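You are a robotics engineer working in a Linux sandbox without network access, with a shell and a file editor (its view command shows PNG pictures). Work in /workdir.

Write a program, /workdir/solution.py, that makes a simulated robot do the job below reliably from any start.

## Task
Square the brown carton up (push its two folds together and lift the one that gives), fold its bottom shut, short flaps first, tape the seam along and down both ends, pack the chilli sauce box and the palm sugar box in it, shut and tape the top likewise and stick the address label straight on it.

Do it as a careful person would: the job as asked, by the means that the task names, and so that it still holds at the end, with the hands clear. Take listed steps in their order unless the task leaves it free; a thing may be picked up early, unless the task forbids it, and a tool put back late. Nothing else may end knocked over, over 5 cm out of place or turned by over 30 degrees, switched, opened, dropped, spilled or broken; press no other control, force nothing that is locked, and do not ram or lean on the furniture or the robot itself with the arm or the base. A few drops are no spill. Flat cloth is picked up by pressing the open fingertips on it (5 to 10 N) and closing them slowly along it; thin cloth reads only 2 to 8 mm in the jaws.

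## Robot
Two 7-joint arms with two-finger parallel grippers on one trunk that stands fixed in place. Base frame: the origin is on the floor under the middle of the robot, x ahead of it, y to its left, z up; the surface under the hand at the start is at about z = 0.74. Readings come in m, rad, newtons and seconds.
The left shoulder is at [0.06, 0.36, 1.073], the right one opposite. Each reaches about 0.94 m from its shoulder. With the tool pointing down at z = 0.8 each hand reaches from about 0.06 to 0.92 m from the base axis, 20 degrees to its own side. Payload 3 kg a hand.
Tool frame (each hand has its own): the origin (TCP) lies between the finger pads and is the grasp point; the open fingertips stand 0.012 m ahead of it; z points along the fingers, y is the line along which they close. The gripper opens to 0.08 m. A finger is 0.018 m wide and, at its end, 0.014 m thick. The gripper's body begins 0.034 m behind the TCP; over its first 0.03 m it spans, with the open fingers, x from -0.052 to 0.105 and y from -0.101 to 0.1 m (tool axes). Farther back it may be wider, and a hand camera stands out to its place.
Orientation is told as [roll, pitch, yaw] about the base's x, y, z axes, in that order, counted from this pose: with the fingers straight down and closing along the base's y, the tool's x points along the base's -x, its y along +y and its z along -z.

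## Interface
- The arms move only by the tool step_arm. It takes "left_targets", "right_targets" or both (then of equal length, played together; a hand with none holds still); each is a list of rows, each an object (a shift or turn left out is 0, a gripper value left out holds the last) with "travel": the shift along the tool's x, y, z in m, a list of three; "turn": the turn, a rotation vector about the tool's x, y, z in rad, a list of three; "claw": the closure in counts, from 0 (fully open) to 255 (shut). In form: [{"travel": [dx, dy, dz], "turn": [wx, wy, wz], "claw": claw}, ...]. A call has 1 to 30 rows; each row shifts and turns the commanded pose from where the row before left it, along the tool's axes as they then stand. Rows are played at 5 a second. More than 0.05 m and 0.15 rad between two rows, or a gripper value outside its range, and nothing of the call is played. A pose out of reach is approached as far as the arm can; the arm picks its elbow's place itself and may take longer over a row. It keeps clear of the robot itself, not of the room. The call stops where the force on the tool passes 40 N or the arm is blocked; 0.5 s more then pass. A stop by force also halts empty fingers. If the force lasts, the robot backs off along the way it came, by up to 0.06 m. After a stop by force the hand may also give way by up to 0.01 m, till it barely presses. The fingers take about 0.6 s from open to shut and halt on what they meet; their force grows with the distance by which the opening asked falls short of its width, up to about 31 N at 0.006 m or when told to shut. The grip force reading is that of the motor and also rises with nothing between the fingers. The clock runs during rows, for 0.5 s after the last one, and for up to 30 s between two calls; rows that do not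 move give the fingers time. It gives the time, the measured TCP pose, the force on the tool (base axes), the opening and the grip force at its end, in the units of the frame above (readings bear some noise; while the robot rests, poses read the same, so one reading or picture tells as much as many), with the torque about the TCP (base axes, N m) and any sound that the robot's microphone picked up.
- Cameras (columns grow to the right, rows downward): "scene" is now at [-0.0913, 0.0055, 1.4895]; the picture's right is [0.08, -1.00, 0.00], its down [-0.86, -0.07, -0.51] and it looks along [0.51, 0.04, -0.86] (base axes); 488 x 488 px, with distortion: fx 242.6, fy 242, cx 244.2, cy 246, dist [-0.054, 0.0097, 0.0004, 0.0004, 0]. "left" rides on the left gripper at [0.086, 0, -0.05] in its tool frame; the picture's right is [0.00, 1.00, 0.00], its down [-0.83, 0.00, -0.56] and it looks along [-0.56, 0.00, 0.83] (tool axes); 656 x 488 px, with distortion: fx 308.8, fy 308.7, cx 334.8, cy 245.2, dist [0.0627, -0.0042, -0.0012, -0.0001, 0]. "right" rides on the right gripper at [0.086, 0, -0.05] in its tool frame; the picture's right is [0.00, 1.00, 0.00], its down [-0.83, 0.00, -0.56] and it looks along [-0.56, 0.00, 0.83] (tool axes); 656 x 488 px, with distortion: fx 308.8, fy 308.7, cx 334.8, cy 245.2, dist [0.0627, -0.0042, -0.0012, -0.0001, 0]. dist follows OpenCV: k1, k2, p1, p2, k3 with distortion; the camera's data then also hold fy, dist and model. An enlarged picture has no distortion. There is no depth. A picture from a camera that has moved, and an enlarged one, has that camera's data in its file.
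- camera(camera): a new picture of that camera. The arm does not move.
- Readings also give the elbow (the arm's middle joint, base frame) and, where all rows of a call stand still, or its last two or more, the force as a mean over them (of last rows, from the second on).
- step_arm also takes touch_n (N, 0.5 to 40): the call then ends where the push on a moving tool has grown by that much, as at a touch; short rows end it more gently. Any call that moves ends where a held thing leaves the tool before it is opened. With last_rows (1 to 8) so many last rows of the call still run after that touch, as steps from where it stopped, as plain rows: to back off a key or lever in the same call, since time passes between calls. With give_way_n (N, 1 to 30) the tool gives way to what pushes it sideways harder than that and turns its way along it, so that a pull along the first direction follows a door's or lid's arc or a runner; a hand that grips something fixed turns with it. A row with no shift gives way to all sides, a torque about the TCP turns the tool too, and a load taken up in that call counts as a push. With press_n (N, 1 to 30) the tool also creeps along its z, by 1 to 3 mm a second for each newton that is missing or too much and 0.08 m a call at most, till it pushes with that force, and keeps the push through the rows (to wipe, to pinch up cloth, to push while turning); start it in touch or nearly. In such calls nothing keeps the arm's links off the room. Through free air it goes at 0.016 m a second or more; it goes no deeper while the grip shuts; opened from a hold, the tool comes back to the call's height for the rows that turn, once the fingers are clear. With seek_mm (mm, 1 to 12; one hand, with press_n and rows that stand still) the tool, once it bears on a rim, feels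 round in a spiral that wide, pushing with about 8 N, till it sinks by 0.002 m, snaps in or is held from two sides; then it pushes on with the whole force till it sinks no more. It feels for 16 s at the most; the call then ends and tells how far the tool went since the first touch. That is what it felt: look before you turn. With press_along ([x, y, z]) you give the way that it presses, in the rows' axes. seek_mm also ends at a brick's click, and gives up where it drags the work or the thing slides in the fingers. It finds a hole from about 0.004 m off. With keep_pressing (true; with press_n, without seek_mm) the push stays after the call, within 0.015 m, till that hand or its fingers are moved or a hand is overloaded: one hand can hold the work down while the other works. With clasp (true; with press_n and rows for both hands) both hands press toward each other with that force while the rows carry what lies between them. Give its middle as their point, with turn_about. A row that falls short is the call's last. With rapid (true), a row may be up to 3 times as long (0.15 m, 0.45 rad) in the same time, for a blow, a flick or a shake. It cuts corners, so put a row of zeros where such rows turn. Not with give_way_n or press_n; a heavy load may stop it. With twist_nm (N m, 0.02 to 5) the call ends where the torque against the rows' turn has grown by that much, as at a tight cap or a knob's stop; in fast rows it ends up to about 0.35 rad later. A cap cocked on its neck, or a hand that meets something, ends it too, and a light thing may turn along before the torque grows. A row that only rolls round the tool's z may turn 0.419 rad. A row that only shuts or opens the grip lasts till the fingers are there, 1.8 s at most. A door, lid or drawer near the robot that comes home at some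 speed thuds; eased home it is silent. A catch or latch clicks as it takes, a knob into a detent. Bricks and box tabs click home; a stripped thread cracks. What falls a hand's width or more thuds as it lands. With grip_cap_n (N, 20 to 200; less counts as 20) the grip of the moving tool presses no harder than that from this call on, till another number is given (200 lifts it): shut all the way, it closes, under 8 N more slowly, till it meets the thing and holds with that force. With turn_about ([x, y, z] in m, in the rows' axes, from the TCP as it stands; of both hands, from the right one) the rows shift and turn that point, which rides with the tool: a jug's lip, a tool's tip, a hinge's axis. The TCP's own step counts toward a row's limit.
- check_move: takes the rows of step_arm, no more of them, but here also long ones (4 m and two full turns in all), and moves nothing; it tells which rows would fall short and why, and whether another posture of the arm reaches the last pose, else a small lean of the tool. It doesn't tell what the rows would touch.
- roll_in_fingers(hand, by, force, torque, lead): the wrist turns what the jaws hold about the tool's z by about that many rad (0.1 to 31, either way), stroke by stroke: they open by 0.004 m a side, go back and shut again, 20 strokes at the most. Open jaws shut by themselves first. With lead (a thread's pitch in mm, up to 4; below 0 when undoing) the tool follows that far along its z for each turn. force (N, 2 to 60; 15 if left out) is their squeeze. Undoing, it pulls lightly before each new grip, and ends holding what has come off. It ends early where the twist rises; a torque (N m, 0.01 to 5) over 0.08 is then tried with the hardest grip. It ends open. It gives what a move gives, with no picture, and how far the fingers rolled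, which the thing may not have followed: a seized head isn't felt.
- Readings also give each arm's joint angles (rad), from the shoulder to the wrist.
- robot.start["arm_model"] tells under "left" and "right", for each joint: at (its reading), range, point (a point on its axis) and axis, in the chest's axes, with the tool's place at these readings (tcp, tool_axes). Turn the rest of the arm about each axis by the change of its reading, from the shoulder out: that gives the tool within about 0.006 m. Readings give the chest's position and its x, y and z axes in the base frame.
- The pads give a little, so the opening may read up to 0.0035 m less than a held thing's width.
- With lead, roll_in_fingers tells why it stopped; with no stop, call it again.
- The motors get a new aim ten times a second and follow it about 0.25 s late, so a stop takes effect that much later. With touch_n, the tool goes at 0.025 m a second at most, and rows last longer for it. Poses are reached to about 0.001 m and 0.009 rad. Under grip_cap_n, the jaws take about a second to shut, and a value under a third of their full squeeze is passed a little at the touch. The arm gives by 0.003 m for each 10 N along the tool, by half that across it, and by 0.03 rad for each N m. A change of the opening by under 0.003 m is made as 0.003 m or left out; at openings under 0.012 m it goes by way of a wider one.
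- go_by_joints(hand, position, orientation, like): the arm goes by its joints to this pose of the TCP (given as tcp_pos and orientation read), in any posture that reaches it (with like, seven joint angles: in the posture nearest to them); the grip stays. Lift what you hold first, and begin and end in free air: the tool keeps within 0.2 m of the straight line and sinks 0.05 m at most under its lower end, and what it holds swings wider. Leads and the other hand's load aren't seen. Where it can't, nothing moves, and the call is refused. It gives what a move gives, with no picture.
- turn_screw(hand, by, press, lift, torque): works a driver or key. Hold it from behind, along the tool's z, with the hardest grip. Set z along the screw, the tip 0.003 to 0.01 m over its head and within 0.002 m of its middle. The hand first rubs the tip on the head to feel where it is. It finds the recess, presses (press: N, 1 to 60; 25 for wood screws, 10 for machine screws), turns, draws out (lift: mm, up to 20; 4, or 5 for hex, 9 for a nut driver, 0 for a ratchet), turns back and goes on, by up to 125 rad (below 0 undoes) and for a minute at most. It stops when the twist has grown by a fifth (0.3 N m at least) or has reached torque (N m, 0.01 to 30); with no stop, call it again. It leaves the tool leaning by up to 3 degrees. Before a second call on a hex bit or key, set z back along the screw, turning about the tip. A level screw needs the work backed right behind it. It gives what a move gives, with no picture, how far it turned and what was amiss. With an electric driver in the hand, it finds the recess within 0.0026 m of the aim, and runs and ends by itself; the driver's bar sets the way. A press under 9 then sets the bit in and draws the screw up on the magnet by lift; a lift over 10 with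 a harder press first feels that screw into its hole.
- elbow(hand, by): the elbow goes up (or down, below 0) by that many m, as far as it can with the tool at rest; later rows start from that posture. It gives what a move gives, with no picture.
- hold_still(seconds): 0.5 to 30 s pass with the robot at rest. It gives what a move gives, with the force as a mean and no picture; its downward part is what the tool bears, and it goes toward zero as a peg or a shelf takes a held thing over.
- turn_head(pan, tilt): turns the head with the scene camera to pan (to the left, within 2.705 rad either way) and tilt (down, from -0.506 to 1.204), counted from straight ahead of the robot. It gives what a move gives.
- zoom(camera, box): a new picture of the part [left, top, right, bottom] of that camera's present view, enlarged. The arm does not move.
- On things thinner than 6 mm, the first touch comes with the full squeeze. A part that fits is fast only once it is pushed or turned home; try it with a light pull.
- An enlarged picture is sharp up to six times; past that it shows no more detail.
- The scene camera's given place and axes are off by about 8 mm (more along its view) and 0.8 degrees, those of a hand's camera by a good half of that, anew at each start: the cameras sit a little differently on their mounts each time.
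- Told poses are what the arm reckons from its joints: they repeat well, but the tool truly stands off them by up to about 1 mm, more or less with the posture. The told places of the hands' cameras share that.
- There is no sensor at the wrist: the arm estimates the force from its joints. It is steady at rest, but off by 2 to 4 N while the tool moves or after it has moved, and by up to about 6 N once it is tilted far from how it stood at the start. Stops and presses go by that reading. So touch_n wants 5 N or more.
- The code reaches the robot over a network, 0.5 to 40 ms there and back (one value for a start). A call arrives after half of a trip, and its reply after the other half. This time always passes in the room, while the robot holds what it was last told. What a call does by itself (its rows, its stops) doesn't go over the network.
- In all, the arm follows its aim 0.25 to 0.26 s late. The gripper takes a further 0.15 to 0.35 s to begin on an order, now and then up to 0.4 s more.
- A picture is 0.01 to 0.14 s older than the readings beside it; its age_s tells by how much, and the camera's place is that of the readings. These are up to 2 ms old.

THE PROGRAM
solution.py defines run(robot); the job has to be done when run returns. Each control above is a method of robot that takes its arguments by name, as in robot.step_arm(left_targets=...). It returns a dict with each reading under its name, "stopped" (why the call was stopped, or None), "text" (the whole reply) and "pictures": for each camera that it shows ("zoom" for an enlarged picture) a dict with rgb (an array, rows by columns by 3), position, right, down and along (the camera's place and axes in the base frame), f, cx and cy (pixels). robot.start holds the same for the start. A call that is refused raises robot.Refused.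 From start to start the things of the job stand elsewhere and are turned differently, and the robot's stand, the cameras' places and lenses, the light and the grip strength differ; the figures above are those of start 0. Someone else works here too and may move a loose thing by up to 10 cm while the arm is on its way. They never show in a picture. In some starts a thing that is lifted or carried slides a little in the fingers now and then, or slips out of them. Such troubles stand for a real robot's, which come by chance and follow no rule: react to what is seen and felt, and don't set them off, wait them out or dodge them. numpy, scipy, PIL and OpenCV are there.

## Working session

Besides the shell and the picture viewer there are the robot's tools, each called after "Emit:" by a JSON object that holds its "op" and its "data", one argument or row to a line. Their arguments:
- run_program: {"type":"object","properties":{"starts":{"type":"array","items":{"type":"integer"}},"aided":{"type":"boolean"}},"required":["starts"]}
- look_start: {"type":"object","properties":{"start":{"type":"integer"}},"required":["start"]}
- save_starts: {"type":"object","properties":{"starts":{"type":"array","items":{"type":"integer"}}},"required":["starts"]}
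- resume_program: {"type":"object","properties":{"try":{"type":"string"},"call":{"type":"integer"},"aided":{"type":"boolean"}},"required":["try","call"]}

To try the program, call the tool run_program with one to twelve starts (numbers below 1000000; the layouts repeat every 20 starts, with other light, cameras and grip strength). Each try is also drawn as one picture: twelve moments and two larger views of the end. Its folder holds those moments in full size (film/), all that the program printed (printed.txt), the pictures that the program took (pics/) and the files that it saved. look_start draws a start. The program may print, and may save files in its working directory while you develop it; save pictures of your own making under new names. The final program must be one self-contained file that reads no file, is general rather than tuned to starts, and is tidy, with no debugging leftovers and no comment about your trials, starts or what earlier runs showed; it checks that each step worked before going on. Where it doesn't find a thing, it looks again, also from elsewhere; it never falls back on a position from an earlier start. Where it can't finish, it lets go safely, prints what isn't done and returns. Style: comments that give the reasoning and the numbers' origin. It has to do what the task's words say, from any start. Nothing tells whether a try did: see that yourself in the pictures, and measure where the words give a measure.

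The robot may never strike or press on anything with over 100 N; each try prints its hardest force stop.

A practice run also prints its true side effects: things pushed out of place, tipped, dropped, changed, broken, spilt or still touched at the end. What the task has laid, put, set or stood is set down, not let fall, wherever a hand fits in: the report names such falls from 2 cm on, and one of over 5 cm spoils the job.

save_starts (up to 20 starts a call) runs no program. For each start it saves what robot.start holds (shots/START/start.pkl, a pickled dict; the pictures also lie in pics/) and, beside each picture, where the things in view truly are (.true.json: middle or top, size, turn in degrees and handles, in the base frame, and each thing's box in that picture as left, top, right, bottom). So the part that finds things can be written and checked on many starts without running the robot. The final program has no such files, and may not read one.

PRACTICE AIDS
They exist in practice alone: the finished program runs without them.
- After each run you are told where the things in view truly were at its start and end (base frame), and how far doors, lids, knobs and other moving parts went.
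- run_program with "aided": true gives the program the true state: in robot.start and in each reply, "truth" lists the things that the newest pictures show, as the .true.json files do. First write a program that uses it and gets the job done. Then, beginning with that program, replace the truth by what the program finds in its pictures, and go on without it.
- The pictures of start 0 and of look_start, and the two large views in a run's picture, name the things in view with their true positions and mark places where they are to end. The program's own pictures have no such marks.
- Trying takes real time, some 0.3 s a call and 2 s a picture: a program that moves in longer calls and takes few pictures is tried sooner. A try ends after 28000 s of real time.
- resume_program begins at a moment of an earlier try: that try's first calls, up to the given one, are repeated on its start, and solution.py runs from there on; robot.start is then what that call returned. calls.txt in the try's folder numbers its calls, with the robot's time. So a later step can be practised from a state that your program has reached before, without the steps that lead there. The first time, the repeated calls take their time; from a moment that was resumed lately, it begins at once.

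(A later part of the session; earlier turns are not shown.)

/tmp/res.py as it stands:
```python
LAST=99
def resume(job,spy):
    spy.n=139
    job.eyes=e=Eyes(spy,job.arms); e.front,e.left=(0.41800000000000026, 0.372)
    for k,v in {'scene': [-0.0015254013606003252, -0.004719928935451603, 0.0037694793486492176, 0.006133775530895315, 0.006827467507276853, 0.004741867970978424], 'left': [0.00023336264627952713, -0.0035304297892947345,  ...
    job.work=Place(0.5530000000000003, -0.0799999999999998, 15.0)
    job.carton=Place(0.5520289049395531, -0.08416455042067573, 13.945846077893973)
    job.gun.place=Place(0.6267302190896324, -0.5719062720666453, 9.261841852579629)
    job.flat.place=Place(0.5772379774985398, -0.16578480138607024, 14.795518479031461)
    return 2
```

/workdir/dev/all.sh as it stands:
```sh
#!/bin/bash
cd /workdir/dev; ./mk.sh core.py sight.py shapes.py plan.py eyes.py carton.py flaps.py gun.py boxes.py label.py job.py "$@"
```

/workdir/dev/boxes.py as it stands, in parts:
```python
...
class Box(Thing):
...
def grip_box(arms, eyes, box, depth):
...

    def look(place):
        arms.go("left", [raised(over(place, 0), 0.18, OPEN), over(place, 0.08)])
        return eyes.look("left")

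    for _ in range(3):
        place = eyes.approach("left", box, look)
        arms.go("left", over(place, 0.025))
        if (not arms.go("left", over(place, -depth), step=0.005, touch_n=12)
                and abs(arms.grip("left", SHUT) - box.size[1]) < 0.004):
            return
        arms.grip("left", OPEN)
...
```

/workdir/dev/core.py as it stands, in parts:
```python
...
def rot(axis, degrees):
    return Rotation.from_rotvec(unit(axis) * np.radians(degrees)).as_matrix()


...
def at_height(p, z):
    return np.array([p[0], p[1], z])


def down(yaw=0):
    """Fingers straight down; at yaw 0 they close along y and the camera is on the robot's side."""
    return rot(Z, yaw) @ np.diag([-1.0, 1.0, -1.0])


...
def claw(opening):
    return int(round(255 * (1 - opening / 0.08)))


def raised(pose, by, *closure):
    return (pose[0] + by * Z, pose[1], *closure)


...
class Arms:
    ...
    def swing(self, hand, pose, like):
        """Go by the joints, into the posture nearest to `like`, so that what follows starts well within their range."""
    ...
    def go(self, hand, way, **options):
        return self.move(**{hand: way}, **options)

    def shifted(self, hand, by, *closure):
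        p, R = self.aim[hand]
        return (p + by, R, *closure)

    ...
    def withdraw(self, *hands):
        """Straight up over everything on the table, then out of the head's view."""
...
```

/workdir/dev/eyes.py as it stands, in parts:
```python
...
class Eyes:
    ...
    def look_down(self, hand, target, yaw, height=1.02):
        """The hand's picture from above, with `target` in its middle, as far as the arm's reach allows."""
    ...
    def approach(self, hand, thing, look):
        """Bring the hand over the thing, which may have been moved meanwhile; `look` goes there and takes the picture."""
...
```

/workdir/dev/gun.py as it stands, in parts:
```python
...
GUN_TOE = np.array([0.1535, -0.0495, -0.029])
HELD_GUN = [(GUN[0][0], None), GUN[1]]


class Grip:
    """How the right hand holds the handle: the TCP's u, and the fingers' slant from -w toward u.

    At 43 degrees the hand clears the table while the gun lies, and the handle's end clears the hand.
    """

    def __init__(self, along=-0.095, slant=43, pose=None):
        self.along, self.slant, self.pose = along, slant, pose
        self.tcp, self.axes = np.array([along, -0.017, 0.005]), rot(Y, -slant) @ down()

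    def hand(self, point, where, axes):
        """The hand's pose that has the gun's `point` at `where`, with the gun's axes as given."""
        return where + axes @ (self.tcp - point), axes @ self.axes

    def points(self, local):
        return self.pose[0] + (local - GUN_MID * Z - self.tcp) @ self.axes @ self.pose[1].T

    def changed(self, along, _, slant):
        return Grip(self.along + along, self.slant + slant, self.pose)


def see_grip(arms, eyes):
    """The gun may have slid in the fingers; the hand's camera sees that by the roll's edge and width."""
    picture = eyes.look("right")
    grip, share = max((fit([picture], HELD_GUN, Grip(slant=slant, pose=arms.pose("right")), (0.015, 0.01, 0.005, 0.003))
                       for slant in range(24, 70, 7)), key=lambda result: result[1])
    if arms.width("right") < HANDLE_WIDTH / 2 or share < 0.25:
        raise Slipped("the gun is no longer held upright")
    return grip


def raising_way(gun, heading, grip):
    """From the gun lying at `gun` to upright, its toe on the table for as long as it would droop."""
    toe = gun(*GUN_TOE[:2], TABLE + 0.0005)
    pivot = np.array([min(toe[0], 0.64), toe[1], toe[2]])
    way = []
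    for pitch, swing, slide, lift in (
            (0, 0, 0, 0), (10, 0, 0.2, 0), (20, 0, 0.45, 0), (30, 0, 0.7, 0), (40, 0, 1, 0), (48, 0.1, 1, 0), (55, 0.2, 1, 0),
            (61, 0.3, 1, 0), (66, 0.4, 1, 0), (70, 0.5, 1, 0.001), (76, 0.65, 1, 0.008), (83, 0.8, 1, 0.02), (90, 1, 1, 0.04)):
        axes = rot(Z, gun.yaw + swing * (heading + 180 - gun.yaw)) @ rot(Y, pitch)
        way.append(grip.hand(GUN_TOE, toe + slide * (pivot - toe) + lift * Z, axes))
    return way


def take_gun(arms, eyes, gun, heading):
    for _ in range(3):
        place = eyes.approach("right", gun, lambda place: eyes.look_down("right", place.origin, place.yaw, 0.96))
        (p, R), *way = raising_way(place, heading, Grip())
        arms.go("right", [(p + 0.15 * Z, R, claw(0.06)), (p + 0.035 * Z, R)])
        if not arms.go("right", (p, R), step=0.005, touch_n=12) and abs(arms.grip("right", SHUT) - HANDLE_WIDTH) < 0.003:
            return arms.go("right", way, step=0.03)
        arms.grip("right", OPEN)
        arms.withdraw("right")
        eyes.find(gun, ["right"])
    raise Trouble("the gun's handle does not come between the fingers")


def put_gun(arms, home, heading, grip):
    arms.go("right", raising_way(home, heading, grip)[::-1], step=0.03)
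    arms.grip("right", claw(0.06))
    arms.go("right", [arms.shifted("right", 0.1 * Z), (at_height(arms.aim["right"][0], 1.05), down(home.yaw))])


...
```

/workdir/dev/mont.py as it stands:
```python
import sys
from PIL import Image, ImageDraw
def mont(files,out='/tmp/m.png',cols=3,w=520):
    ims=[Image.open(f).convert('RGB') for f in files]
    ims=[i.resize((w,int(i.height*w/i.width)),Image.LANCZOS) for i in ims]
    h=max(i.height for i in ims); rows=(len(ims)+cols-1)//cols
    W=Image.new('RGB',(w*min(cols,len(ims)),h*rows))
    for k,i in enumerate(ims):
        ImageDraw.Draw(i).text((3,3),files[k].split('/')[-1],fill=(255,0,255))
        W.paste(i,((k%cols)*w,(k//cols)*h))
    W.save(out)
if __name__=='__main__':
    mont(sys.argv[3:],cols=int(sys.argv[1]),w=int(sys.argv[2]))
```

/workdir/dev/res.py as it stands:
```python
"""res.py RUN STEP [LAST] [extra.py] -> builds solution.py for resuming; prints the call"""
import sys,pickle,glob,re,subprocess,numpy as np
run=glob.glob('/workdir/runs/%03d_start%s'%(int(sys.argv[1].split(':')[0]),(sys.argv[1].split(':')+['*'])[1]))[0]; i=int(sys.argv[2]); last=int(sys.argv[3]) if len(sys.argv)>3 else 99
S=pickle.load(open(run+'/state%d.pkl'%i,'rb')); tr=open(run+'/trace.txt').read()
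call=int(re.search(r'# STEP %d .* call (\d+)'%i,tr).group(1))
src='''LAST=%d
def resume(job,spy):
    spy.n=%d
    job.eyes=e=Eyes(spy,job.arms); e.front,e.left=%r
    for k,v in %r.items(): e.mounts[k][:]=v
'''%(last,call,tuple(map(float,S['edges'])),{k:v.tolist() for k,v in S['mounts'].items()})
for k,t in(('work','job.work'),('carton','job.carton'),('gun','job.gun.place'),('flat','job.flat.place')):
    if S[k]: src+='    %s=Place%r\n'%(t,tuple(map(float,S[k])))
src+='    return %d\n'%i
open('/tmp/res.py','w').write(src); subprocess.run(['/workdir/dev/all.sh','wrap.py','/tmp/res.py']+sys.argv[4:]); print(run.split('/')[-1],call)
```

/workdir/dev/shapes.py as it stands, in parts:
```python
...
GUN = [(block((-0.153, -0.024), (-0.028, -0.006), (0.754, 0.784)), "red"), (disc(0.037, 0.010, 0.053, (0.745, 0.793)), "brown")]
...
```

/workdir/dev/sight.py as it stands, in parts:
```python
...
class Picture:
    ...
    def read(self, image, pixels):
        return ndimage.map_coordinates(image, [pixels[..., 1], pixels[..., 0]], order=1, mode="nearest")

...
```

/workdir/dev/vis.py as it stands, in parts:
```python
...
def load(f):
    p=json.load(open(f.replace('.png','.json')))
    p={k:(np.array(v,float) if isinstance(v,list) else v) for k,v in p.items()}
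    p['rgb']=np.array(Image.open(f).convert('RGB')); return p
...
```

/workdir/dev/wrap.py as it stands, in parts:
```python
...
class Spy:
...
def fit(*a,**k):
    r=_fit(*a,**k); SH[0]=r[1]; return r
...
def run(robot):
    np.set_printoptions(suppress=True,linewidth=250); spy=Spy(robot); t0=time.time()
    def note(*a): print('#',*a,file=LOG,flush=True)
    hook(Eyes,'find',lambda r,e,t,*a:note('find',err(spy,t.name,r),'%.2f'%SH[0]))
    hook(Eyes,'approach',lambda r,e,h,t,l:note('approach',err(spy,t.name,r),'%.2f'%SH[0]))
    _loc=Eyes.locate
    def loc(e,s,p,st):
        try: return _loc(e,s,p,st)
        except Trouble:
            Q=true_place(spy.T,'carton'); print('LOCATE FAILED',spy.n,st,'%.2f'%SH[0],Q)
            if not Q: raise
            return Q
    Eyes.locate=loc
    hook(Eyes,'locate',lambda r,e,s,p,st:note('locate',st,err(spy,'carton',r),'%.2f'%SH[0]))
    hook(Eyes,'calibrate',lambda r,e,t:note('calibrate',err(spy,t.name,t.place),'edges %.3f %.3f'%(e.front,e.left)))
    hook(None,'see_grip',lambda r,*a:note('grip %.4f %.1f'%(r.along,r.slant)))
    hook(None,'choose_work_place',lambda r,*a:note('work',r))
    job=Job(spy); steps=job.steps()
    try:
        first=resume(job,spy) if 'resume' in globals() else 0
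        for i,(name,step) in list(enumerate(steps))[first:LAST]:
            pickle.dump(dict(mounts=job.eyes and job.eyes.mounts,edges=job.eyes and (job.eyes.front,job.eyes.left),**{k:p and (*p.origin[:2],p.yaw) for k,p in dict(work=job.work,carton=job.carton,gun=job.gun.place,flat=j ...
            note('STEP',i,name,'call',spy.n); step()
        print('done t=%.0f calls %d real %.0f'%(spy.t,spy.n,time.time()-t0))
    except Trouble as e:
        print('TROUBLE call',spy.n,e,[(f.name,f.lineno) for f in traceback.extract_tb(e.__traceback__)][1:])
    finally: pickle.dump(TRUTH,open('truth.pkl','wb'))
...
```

```bash
cd /workdir/dev; cp gun.py old/gun_a.py; python3 - <<'E'
s=open('gun.py').read()
s=s.replace('''HELD_GUN = [(GUN[0][0], None), GUN[1]]
''','''GUN_POSTURE = (0.3, 0.7, -0.8, 2.3, 2.2, 0.9, 0.8)  # elbow inward: the wrist then has the range for the gun's half turn
''')
s=s.replace('''    At 43 degrees the hand clears the table while the gun lies, and the handle's end clears the hand.
''','''    The camera is on the w side.  Beyond about 45 degrees the handle's end would meet the palm.
''')
s=s.replace("rot(Y, -slant) @ down()","rot(Y, -slant) @ down(180)")
s=s.replace("fit([picture], HELD_GUN,","fit([picture], GUN,").replace("for slant in range(24, 70, 7)","for slant in range(29, 60, 7)")
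s=s.replace('''    for pitch, swing, slide, lift in (
            (0, 0, 0, 0), (10, 0, 0.2, 0), (20, 0, 0.45, 0), (30, 0, 0.7, 0), (40, 0, 1, 0), (48, 0.1, 1, 0), (55, 0.2, 1, 0),
            (61, 0.3, 1, 0), (66, 0.4, 1, 0), (70, 0.5, 1, 0.001), (76, 0.65, 1, 0.008), (83, 0.8, 1, 0.02), (90, 1, 1, 0.04)):
''','''    for pitch, swing, slide, lift in (
            (0, 0, 0, 0), (10, 0, 0.3, 0), (18, 0.03, 0.7, 0), (26, 0.08, 1, 0), (33, 0.15, 1, 0), (40, 0.23, 1, 0), (48, 0.31, 1, 0), (55, 0.4, 1, 0),
            (62, 0.48, 1, 0), (69, 0.56, 1, 0.001), (76, 0.68, 1, 0.008), (83, 0.82, 1, 0.02), (90, 1, 1, 0.04)):
''')
s=s.replace("min(toe[0], 0.64)","min(toe[0], 0.68)")
s=s.replace('''    for _ in range(3):
        place = eyes.approach("right", gun, lambda place: eyes.look_down("right", place.origin, place.yaw, 0.96))
        (p, R), *way = raising_way(place, heading, Grip())
        arms.go("right", [(p + 0.15 * Z, R, claw(0.06)), (p + 0.035 * Z, R)])
''','''    def look(place):
        pose = raising_way(place, heading, Grip())[0]
        arms.swing("right", raised(pose, 0.25), GUN_POSTURE)
        arms.go("right", raised(pose, 0.14, claw(0.06)))
        return eyes.look("right")

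    for _ in range(3):
        (p, R), *way = raising_way(eyes.approach("right", gun, look), heading, Grip())
        arms.go("right", (p + 0.035 * Z, R))
''')
s=s.replace('''    arms.go("right", [arms.shifted("right", 0.1 * Z), (at_height(arms.aim["right"][0], 1.05), down(home.yaw))])
''','''    arms.withdraw("right")
''')
open('gun.py','w').write(s)
E
python3 res.py 81 3 4
```

```text
1344 /workdir/solution.py
081_start24 160
```

Emit:
{"op": "resume_program", "data": {
  "try": "081_start24",
  "call": 160,
  "aided": true
}}

```text
start 24: the program ran to its end; ended at 410 s after 95 calls; force stops 0; side effects: none; picture: runs/082_start24/film.png
truly, at the start (base frame, m): brown carton middle [0.605, -0.145, 0.742], turned -90.0 degrees; chilli sauce box middle [0.504, 0.037, 0.775], turned -7.0 degrees; brown carton inside top [0.56, -0.145, 0.828], turned -90.0 degrees; palm sugar box middle [0.49, 0.192, 0.765], turned -154.0 degrees; address label middle [0.725, 0.105, 0.815], turned -90.0 degrees; brown carton back wall middle [0.605, -0.315, 0.752], turned to 178.0 degrees (shut 90.0, open 0.0); brown carton back top flap middle [0.699, -0.315, 0.752], turned to 0.0 degrees (shut 90.0, open 0.0); brown carton back bottom flap middle [0.511, -0.315, 0.752], turned to 0.0 degrees (shut 90.0, open 0.0); label feeder middle [0.751, 0.105, 0.777], turned -90.0 degrees; brown carton left wall middle [0.605, -0.11, 0.749], turned to 2.0 degrees (shut 90.0, open 0.0); brown carton front top flap middle [0.699, -0.145, 0.742], turned to 0.0 degrees (shut 90.0, open 0.0); brown carton front bottom flap middle [0.511, -0.145, 0.742], turned to 0.0 degrees (shut 90.0, open 0.0); brown carton left top flap middle [0.695, -0.11, 0.749], turned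 to 0.0 degrees (shut 90.0, open 0.0); brown carton left bottom flap middle [0.515, -0.11, 0.749], turned to 0.0 degrees (shut 90.0, open 0.0); red tape gun middle [0.624, -0.571, 0.769], turned 10.0 degrees; leaflet middle [0.964, -0.23, 0.873], turned -90.0 degrees
truly, at the end (base frame, m): brown carton middle [0.64, -0.056, 0.876], turned 107.0 degrees; chilli sauce box middle [0.713, 0.258, 0.775], turned -30.0 degrees; brown carton inside top [0.557, -0.082, 0.921], turned 107.0 degrees; palm sugar box middle [0.518, 0.301, 0.765], turned -180.0 degrees; address label middle [0.725, 0.105, 0.815], turned -90.0 degrees; brown carton right wall middle [0.52, 0.038, 0.876], turned to 87.8 degrees (shut 90.0, open 0.0); red tape gun middle [0.626, -0.571, 0.769], turned 10.0 degrees; brown carton right bottom flap middle [0.531, -0.004, 0.923], turned to 89.8 degrees (shut 90.0, open 0.0); brown carton left wall middle [0.592, -0.195, 0.876], turned to 87.8 degrees (shut 90.0, open 0.0); brown carton left bottom flap middle [0.581, -0.153, 0.923], turned to 89.8 degrees (shut 90.0, open 0.0); brown carton right top flap middle [0.52, 0.038, 0.787], turned to 0.0 degrees (shut 90.0, open 0.0); brown carton back bottom flap middle [0.513, -0.088, 0.927], turned to 90.1 degrees (shut 90.0, open 0.0); brown carton left top flap middle [0.592, -0.195, 0.787], turned to 0.0 degrees (shut 90.0, open 0.0); brown carton back wall middle [0.472, -0.101, 0.876], turned to 92.2 degrees (shut 90.0, open 0.0)
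truly, parts that move: brown carton back wall turns from 90 (shut) to 0 (open) degrees: 178 at the start, 92.1 to 178 on the way, 92.2 at the end; brown carton back top flap turns from 90 (shut) to 0 (open) degrees: 0 at the start, -0.3 to 3.1 on the way, 0.2 at the end; brown carton back bottom flap turns from 90 (shut) to 0 (open) degrees: 0 at the start, -43.2 to 90.3 on the way, 90.1 at the end; brown carton left wall turns from 90 (shut) to 0 (open) degrees: 2 at the start, 2 to 87.9 on the way, 87.8 at the end; brown carton front top flap turns from 90 (shut) to 0 (open) degrees: 0 at the start, -1.5 to 1 on the way, 0.4 at the end; brown carton front bottom flap turns from 90 (shut) to 0 (open) degrees: 0 at the start, -0.3 to 90.3 on the way, 90.1 at the end; brown carton left top flap turns from 90 (shut) to 0 (open) degrees: 0 at the start, 0 to 0 on the way, 0 at the end; brown carton left bottom flap turns from 90 (shut) to 0 (open) degrees: 0 at the start, 0 to 90 on the way, 89.8 at the end
done t=410 calls 255 real 354
```

```bash
cd /workdir/dev; cat > tr.sh <<'E'
#!/bin/bash
# tr.sh RUN [grep pattern]: compact trace
cat /workdir/runs/$1*/trace.txt | sed -E 's/\[ +/[/g; s/ +/ /g; s/ \]/]/g; s/\. / /g; s/\.\]/]/g' | grep -E "${2:-.}" | cut -c1-${3:-200}
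E
chmod +x tr.sh; ./tr.sh 082 | grep -v -E "withdraw|swivel"; ls ../runs/082_start24/pics | grep png | tr '\n' ' '
```

```text
161 220 turn __init__:536 
162 camera __init__:537 scene
# STEP 3 tape its bottom call 162
163 223 go_b take_gun approach:608 r[0.535 -0.604 1.024] F[-0 3 -0] w0.0601 q[-0.6 -0.1 0.1 2.5 1.3 0.5 1.4] 
164 224 step take_gun approach:608 r[0.536 -0.604 0.915] F[-1 2 0] w0.0601 q[-0.6 0.1 0.1 2.4 1.7 0.4 0.9] 
165 camera take_gun approach:608 right
# approach gun (0.6223, -0.5723, 10.0 deg) err -1.9 -1.0 -0.0 0.78
166 225 step strip take_gun:964 r[0.532 -0.606 0.81] F[-2 1 -1] w0.0601 q[-0.6 0.4 0.1 2.3 2 0.5 0.6] 
167 227 step strip take_gun:965 r[0.531 -0.607 0.775] F[-2 1 4] w0.0601 q[-0.6 0.5 0.1 2.3 2 0.5 0.5] 
168 228 step strip take_gun:965 r[0.531 -0.606 0.775] F[-2 1 3] w0.0220 q[-0.6 0.5 0.1 2.3 2 0.5 0.5] 
169 235 step strip take_gun:966 r[0.665 -0.624 1.011] F[0 1 -4] w0.0220 q[-0.7 0.3 0.3 2.2 -0.3 -0 0.2] 
170 237 step strip take_gun:966 r[0.653 -0.634 1.03] F[-1 1 -6] w0.0220 q[-1.7 0.7 1.3 2.2 -0.3 0.2 -0.6] 
171 camera strip see_grip:934 right
# grip -0.0947 42.3
172 240 step lay_strip roll:983 r[0.616 -0.452 0.974] F[-5 1 -4] w0.0220 q[-1.8 1.3 1.4 2.4 0 0.3 -0.4] 
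173 242 step lay_strip roll:983 r[0.614 -0.444 0.974] F[-5 0 -3] w0.0220 q[-1.8 1.3 1.4 2.4 0 0.3 -0.4] 
174 243 step lay_strip roll:983 r[0.614 -0.443 0.973] F[-5 1 -2] w0.0220 q[-1.8 1.3 1.4 2.4 0 0.3 -0.4] 
175 244 step lay_strip roll:983 r[0.613 -0.441 0.974] F[-5 -0 -2] w0.0220 q[-1.8 1.3 1.4 2.4 0 0.2 -0.4] 
176 244 step lay_strip roll:983 r[0.614 -0.44 0.974] F[-4 -1 -4] w0.0220 q[-1.8 1.3 1.4 2.4 0 0.2 -0.4] 
177 245 step lay_strip roll:983 r[0.613 -0.439 0.973] F[-4 -4 -2] w0.0220 q[-1.8 1.3 1.4 2.4 0 0.2 -0.4] 
178 246 step lay_strip roll:983 r[0.613 -0.439 0.974] F[-3 -6 -3] w0.0220 q[-1.8 1.3 1.4 2.4 0 0.2 -0.4] heard: rip
179 248 step lay_strip roll:983 r[0.613 -0.438 1.013] F[-4 -4 -6] w0.0220 q[-1.8 1.2 1.5 2.5 0 0.3 -0.3] heard: rip
180 253 step lay_strip roll:983 r[0.57 -0.214 1.186] F[-2 -0 -4] w0.0220 q[-2.5 0.4 2.7 2.5 -0.8 0.3 0.7] heard: rip
181 254 step lay_strip roll:983 r[0.569 -0.213 1.182] F[0 0 6] w0.0220 q[-2.4 0.4 2.7 2.5 -0.9 0.3 0.8] 
182 256 step lay_strip roll:983 r[0.558 -0.155 1.182] F[-2 -1 7] w0.0220 q[-2.2 0.4 2.6 2.4 -1.1 0.5 1] heard: rip
183 258 step strip lay_strip:1007 l[0.467 0.329 1.05] F[0 -0 1] w0.0603 q[-0.9 -0.6 0.8 2.5 0.8 1.2 -2] 
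184 262 step lay_strip roll:983 r[0.524 0.014 1.182] F[-1 -2 7] w0.0220 q[-1.7 0.2 2.5 2.2 -1.1 0.7 1.2] heard: rip, rip, rip
185 266 step lay_strip roll:983 r[0.596 -0.352 1.197] F[-2 2 -4] w0.0220 q[-1.9 1 2 2.4 -1.1 0.6 0.6] heard: snap
186 camera strip see_grip:934 right
# grip -0.0946 42.8
187 273 step strip put_gun:974 r[0.632 -0.704 0.962] F[0 1 -5] w0.0220 q[-1.4 0.8 1.1 1.7 -1 1.2 1.8] 
188 277 step strip put_gun:974 r[0.531 -0.605 0.775] F[-4 2 3] w0.0220 q[-1.6 1 1 2.5 0.2 -0.4 1.7] 
189 278 step strip put_gun:975 r[0.531 -0.605 0.774] F[-3 2 4] w0.0598 q[-1.6 1 1 2.5 0.2 -0.4 1.7] 
192 288 step strip tape_lies:1014 r[0.589 -0.289 1.048] F[-1 -1 -0] w0.0799 q[0.2 -0 -0.2 2.1 0.2 1 -1.8] 
193 camera strip tape_lies:1015 right
197 zoom loc locate:618 scene
# locate held shut by the tape carton (0.5481, -0.0859, 11.1 deg) err 0.1 -2.4 -0.9 0.72
219 zoom loc locate:618 scene
# locate turned round carton (0.5572, -0.0814, 15.8 deg) err 0.3 -3.1 -1.2 0.63
220 340 step hold_seam:895 l[0.53 0.014 0.95] F[-0 1 2] w0.0601 q[0.5 0.2 0.1 2.3 0.4 0.5 -1] 
221 341 step hold_seam:897 l[0.53 0.014 0.943] F[-1 2 12] w0.0598 q[0.5 0.2 0.1 2.3 0.4 0.5 -1.1] 
222 344 go_b take_gun approach:608 r[0.532 -0.606 1.025] F[-3 1 1] w0.0799 q[-0.6 -0.1 0.1 2.5 1.2 0.5 1.4] 
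223 345 step take_gun approach:608 r[0.532 -0.606 0.914] F[-0 1 0] w0.0598 q[-0.6 0.1 0.1 2.4 1.7 0.4 0.9] 
224 camera take_gun approach:608 right
# approach gun (0.6237, -0.5727, 9.7 deg) err -2.5 -1.3 -0.3 0.79
225 346 step strip take_gun:964 r[0.533 -0.606 0.809] F[-0 -0 -0] w0.0598 q[-0.6 0.4 0.1 2.3 2 0.5 0.6] 
226 348 step strip take_gun:965 r[0.533 -0.606 0.776] F[-1 0 3] w0.0598 q[-0.6 0.5 0.1 2.3 2.1 0.5 0.5] 
227 350 step strip take_gun:965 r[0.533 -0.606 0.775] F[-4 0 4] w0.0220 q[-0.6 0.5 0.1 2.3 2 0.5 0.5] 
228 356 step strip take_gun:966 r[0.666 -0.626 1.011] F[-1 1 -5] w0.0220 q[-0.9 0.3 0.4 2.2 -0.2 -0 -0] 
229 358 step strip take_gun:966 r[0.656 -0.636 1.029] F[-0 3 -4] w0.0220 q[-1.8 0.8 1.3 2.2 -0.3 0.2 -0.7] 
230 camera strip see_grip:934 right
# grip -0.0950 42.6
231 361 step lay_strip roll:983 r[0.654 -0.443 0.973] F[-7 1 -3] w0.0220 q[-1.7 1.3 1.4 2.3 0 0.4 -0.4] 
232 363 step lay_strip roll:983 r[0.652 -0.435 0.972] F[-4 -1 -4] w0.0220 q[-1.7 1.3 1.4 2.3 0 0.4 -0.4] 
233 364 step lay_strip roll:983 r[0.652 -0.433 0.973] F[-4 -0 -5] w0.0220 q[-1.7 1.3 1.4 2.3 0 0.4 -0.4] 
234 364 step lay_strip roll:983 r[0.651 -0.432 0.972] F[-4 1 -4] w0.0220 q[-1.7 1.3 1.4 2.3 0 0.4 -0.4] 
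235 365 step lay_strip roll:983 r[0.651 -0.43 0.973] F[-3 0 -4] w0.0220 q[-1.7 1.3 1.4 2.3 0 0.4 -0.4] 
236 366 step lay_strip roll:983 r[0.651 -0.429 0.972] F[-6 0 -4] w0.0220 q[-1.7 1.3 1.4 2.3 0 0.4 -0.4] 
237 366 step lay_strip roll:983 r[0.651 -0.428 0.973] F[-5 -3 -4] w0.0220 q[-1.7 1.3 1.4 2.3 0 0.3 -0.4] heard: rip
238 369 step lay_strip roll:983 r[0.65 -0.428 1.012] F[-4 -3 -5] w0.0220 q[-1.7 1.2 1.5 2.3 0 0.4 -0.4] 
239 374 step lay_strip roll:983 r[0.588 -0.208 1.184] F[-2 1 -4] w0.0220 q[-2.4 0.4 2.7 2.4 -0.7 0.3 0.5] heard: rip
240 375 step lay_strip roll:983 r[0.587 -0.209 1.181] F[-3 -2 9] w0.0220 q[-2.3 0.4 2.6 2.4 -0.8 0.3 0.6] 
241 377 step lay_strip roll:983 r[0.571 -0.15 1.182] F[-2 -2 10] w0.0220 q[-2.2 0.4 2.5 2.4 -1 0.4 0.8] heard: rip
242 380 step lay_strip roll:983 r[0.626 -0.344 1.196] F[-2 -1 -4] w0.0220 q[-1.9 0.7 2 2.3 -0.7 0.4 0.3] heard: snap
243 camera strip see_grip:934 right
# grip -0.0948 43.2
244 386 step strip put_gun:974 r[0.635 -0.705 0.963] F[2 1 -5] w0.0220 q[-1 0.5 0.6 1.8 -0.6 0.9 1.5] 
245 390 step strip put_gun:974 r[0.532 -0.605 0.775] F[-1 -0 -1] w0.0220 q[-1.6 1.1 1 2.4 0.4 -0.4 1.5] 
246 393 step strip put_gun:975 r[0.532 -0.605 0.776] F[-1 1 -0] w0.0598 q[-1.6 1.1 1 2.4 0.4 -0.4 1.5] 
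249 403 step strip tape_lies:1014 r[0.615 -0.283 1.048] F[-1 -1 -2] w0.0799 q[0.2 0.1 -0.1 2 0.2 1.1 -1.9] 
250 camera strip tape_lies:1015 right
255 zoom loc locate:618 scene
# locate held shut by the tape carton (0.5573, -0.0811, 15.9 deg) err 0.5 -2.9 -1.1 0.65
194_zoom.png 196_scene.png 199_right.png 206_right.png 223_right.png 231_right.png 236_zoom.png 260_zoom.png 266_right.png 272_right.png 286_right.png 294_right.png 300_zoom.png 
```

```bash
cd /workdir/dev; rm -f /tmp/m.png; R=../runs/082_start24/pics; python3 mont.py 3 480 $R/199_right.png $R/206_right.png $R/231_right.png $R/236_zoom.png $R/294_right.png $R/300_zoom.png; python3 res.py 82 3 >/dev/null; sed -i 's/^LAST=99$/LAST=99/' /tmp/res.py
```

```text
(no output)
```

View /tmp/m.png

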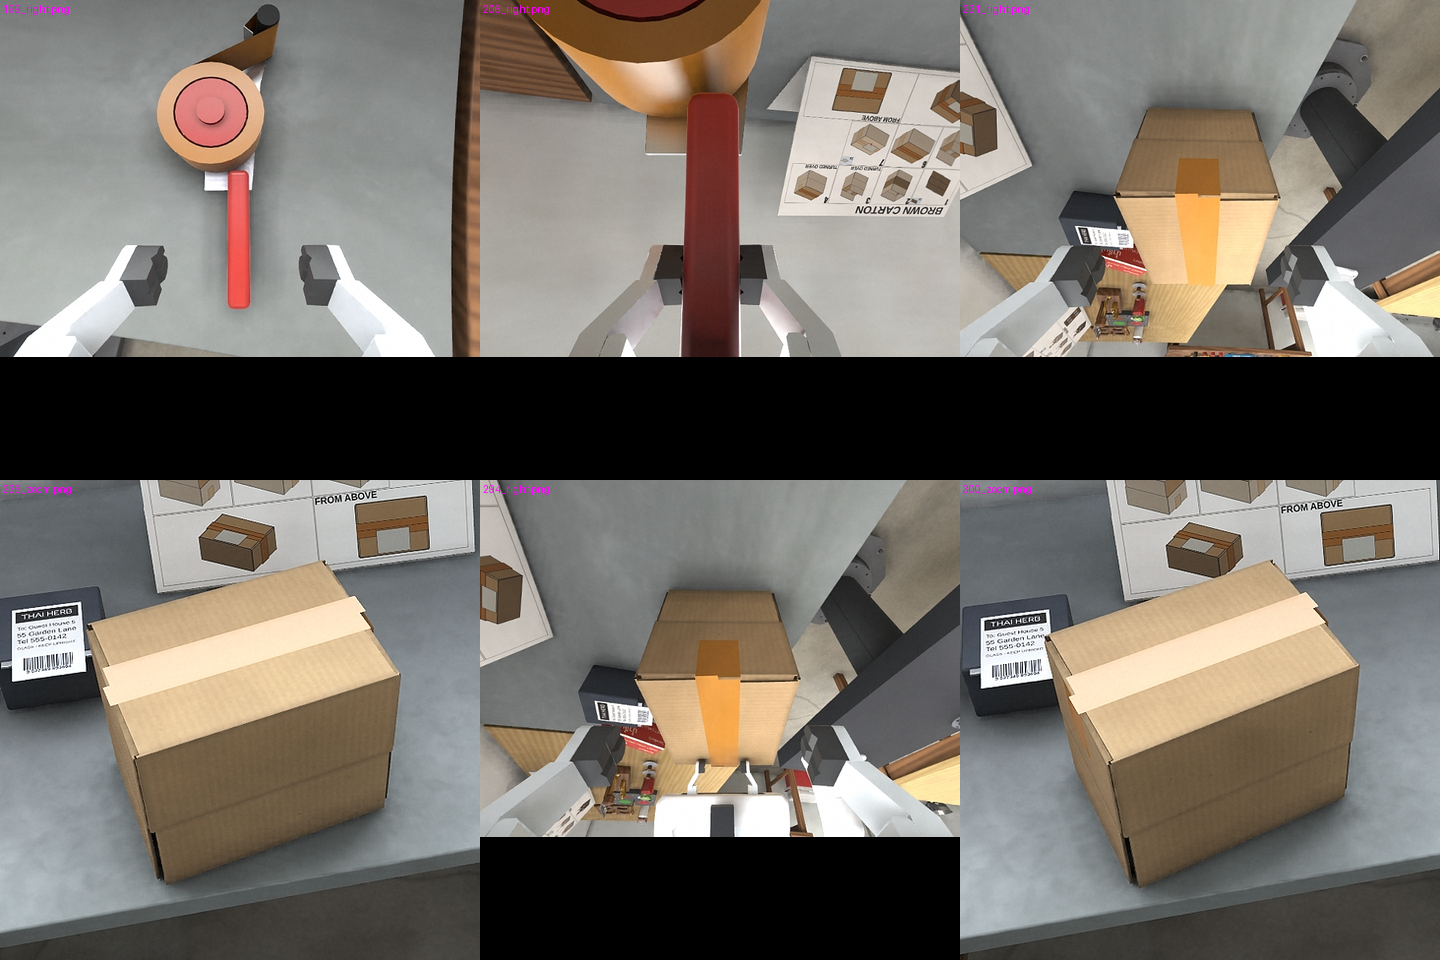

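```bash
cd /workdir/dev; python3 - <<'E'
s=open('wrap.py').read()
s=s.replace("list(enumerate(steps))[first:LAST]:","list(enumerate(steps+[('end',None)]))[first:]:")
s=s.replace("note('STEP',i,name,'call',spy.n); step()","note('STEP',i,name,'call',spy.n)\n            if i>=min(LAST,len(steps)): break\n            step()")
open('wrap.py','w').write(s)
import pickle
R='/workdir/runs/082_start24/'; S=pickle.load(open(R+'state3.pkl','rb')); S['carton']=(0.5573,-0.0811,15.9); S['gun']=(0.6237,-0.5727,9.7)
pickle.dump(S,open(R+'state4.pkl','wb')); open(R+'trace.txt','a').write('# STEP 4 x call 255\n')
E
python3 res.py 82 4
```

```text
1346 /workdir/solution.py
082_start24 255
```

Emit:
{"op": "resume_program", "data": {
  "try": "082_start24",
  "call": 255,
  "aided": true
}}

```text
start 24: the program ran to its end; ended at 574 s after 96 calls; force stops 0; side effects: kit carton back top is still touched; kit carton front top is still touched; kit tape gun is still touched; picture: runs/083_start24/film.png
truly, at the start (base frame, m): brown carton middle [0.605, -0.145, 0.742], turned -90.0 degrees; chilli sauce box middle [0.504, 0.037, 0.775], turned -7.0 degrees; brown carton inside top [0.56, -0.145, 0.828], turned -90.0 degrees; palm sugar box middle [0.49, 0.192, 0.765], turned -154.0 degrees; address label middle [0.725, 0.105, 0.815], turned -90.0 degrees; brown carton back wall middle [0.605, -0.315, 0.752], turned to 178.0 degrees (shut 90.0, open 0.0); brown carton back top flap middle [0.699, -0.315, 0.752], turned to 0.0 degrees (shut 90.0, open 0.0); brown carton back bottom flap middle [0.511, -0.315, 0.752], turned to 0.0 degrees (shut 90.0, open 0.0); label feeder middle [0.751, 0.105, 0.777], turned -90.0 degrees; brown carton left wall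 middle [0.605, -0.11, 0.749], turned to 2.0 degrees (shut 90.0, open 0.0); brown carton front top flap middle [0.699, -0.145, 0.742], turned to 0.0 degrees (shut 90.0, open 0.0); brown carton front bottom flap middle [0.511, -0.145, 0.742], turned to 0.0 degrees (shut 90.0, open 0.0); brown carton left top flap middle [0.695, -0.11, 0.749], turned to 0.0 degrees (shut 90.0, open 0.0); brown carton left bottom flap middle [0.515, -0.11, 0.749], turned to 0.0 degrees (shut 90.0, open 0.0); red tape gun middle [0.624, -0.571, 0.769], turned 10.0 degrees; leaflet middle [0.964, -0.23, 0.873], turned -90.0 degrees
truly, at the end (base frame, m): brown carton middle [0.483, -0.104, 0.792], turned 104.0 degrees; chilli sauce box middle [0.622, -0.087, 0.782], turned -76.0 degrees; brown carton inside top [0.567, -0.084, 0.748], turned 104.0 degrees; palm sugar box middle [0.539, -0.105, 0.772], turned 105.0 degrees; brown carton right wall middle [0.537, 0.038, 0.792], turned to 87.8 degrees (shut 90.0, open 0.0); brown carton back top flap middle [0.608, -0.067, 0.844], turned to 88.6 degrees (shut 90.0, open 0.0); brown carton front top flap middle [0.525, -0.094, 0.844], turned to 88.2 degrees (shut 90.0, open 0.0); brown carton right bottom flap middle [0.549, -0.004, 0.745], turned to 89.7 degrees (shut 90.0, open 0.0); red tape gun middle [0.55, -0.624, 0.827], turned -34.0 degrees; brown carton back wall middle [0.65, -0.057, 0.792], turned to 92.2 degrees (shut 90.0, open 0.0); brown carton back bottom flap middle [0.608, -0.067, 0.742], turned to 90.0 degrees (shut 90.0, open 0.0); brown carton front bottom flap middle [0.525, -0.094, 0.742], turned to 90.0 degrees (shut 90.0, open 0.0); brown carton left top flap middle [0.583, -0.158, 0.839], turned to 89.7 degrees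 (shut 90.0, open 0.0); brown carton left bottom flap middle [0.583, -0.158, 0.745], turned to 89.7 degrees (shut 90.0, open 0.0); brown carton left wall middle [0.595, -0.199, 0.792], turned to 87.8 degrees (shut 90.0, open 0.0)
truly, parts that move: brown carton back wall turns from 90 (shut) to 0 (open) degrees: 178 at the start, 92.2 to 178 on the way, 92.2 at the end; brown carton back top flap turns from 90 (shut) to 0 (open) degrees: 0 at the start, -87.2 to 88.6 on the way, 88.6 at the end; brown carton back bottom flap turns from 90 (shut) to 0 (open) degrees: 0 at the start, 0 to 90.3 on the way, 90 at the end; brown carton left wall turns from 90 (shut) to 0 (open) degrees: 2 at the start, 2 to 87.8 on the way, 87.8 at the end; brown carton front top flap turns from 90 (shut) to 0 (open) degrees: 0 at the start, -89.8 to 88.2 on the way, 88.2 at the end; brown carton front bottom flap turns from 90 (shut) to 0 (open) degrees: 0 at the start, 0 to 90.3 on the way, 90 at the end; brown carton left top flap turns from 90 (shut) to 0 (open) degrees: 0 at the start, 0 to 89.7 on the way, 89.7 at the end; brown carton left bottom flap turns from 90 (shut) to 0 (open) degrees: 0 at the start, 0 to 90 on the way, 89.7 at the end
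TROUBLE call 351 right hand out of reach, approached as far as the arm can: row 6 (row 6: joint 7 at its end (1 is at the shoulder); short by 0.026 m and 0.14 rad) [('<lambda>', 1154), ('tape', 1209), ('strip', 1221), ('take_gun', 966), ('go', 195), ('move', 162), ('take', 177)]
```

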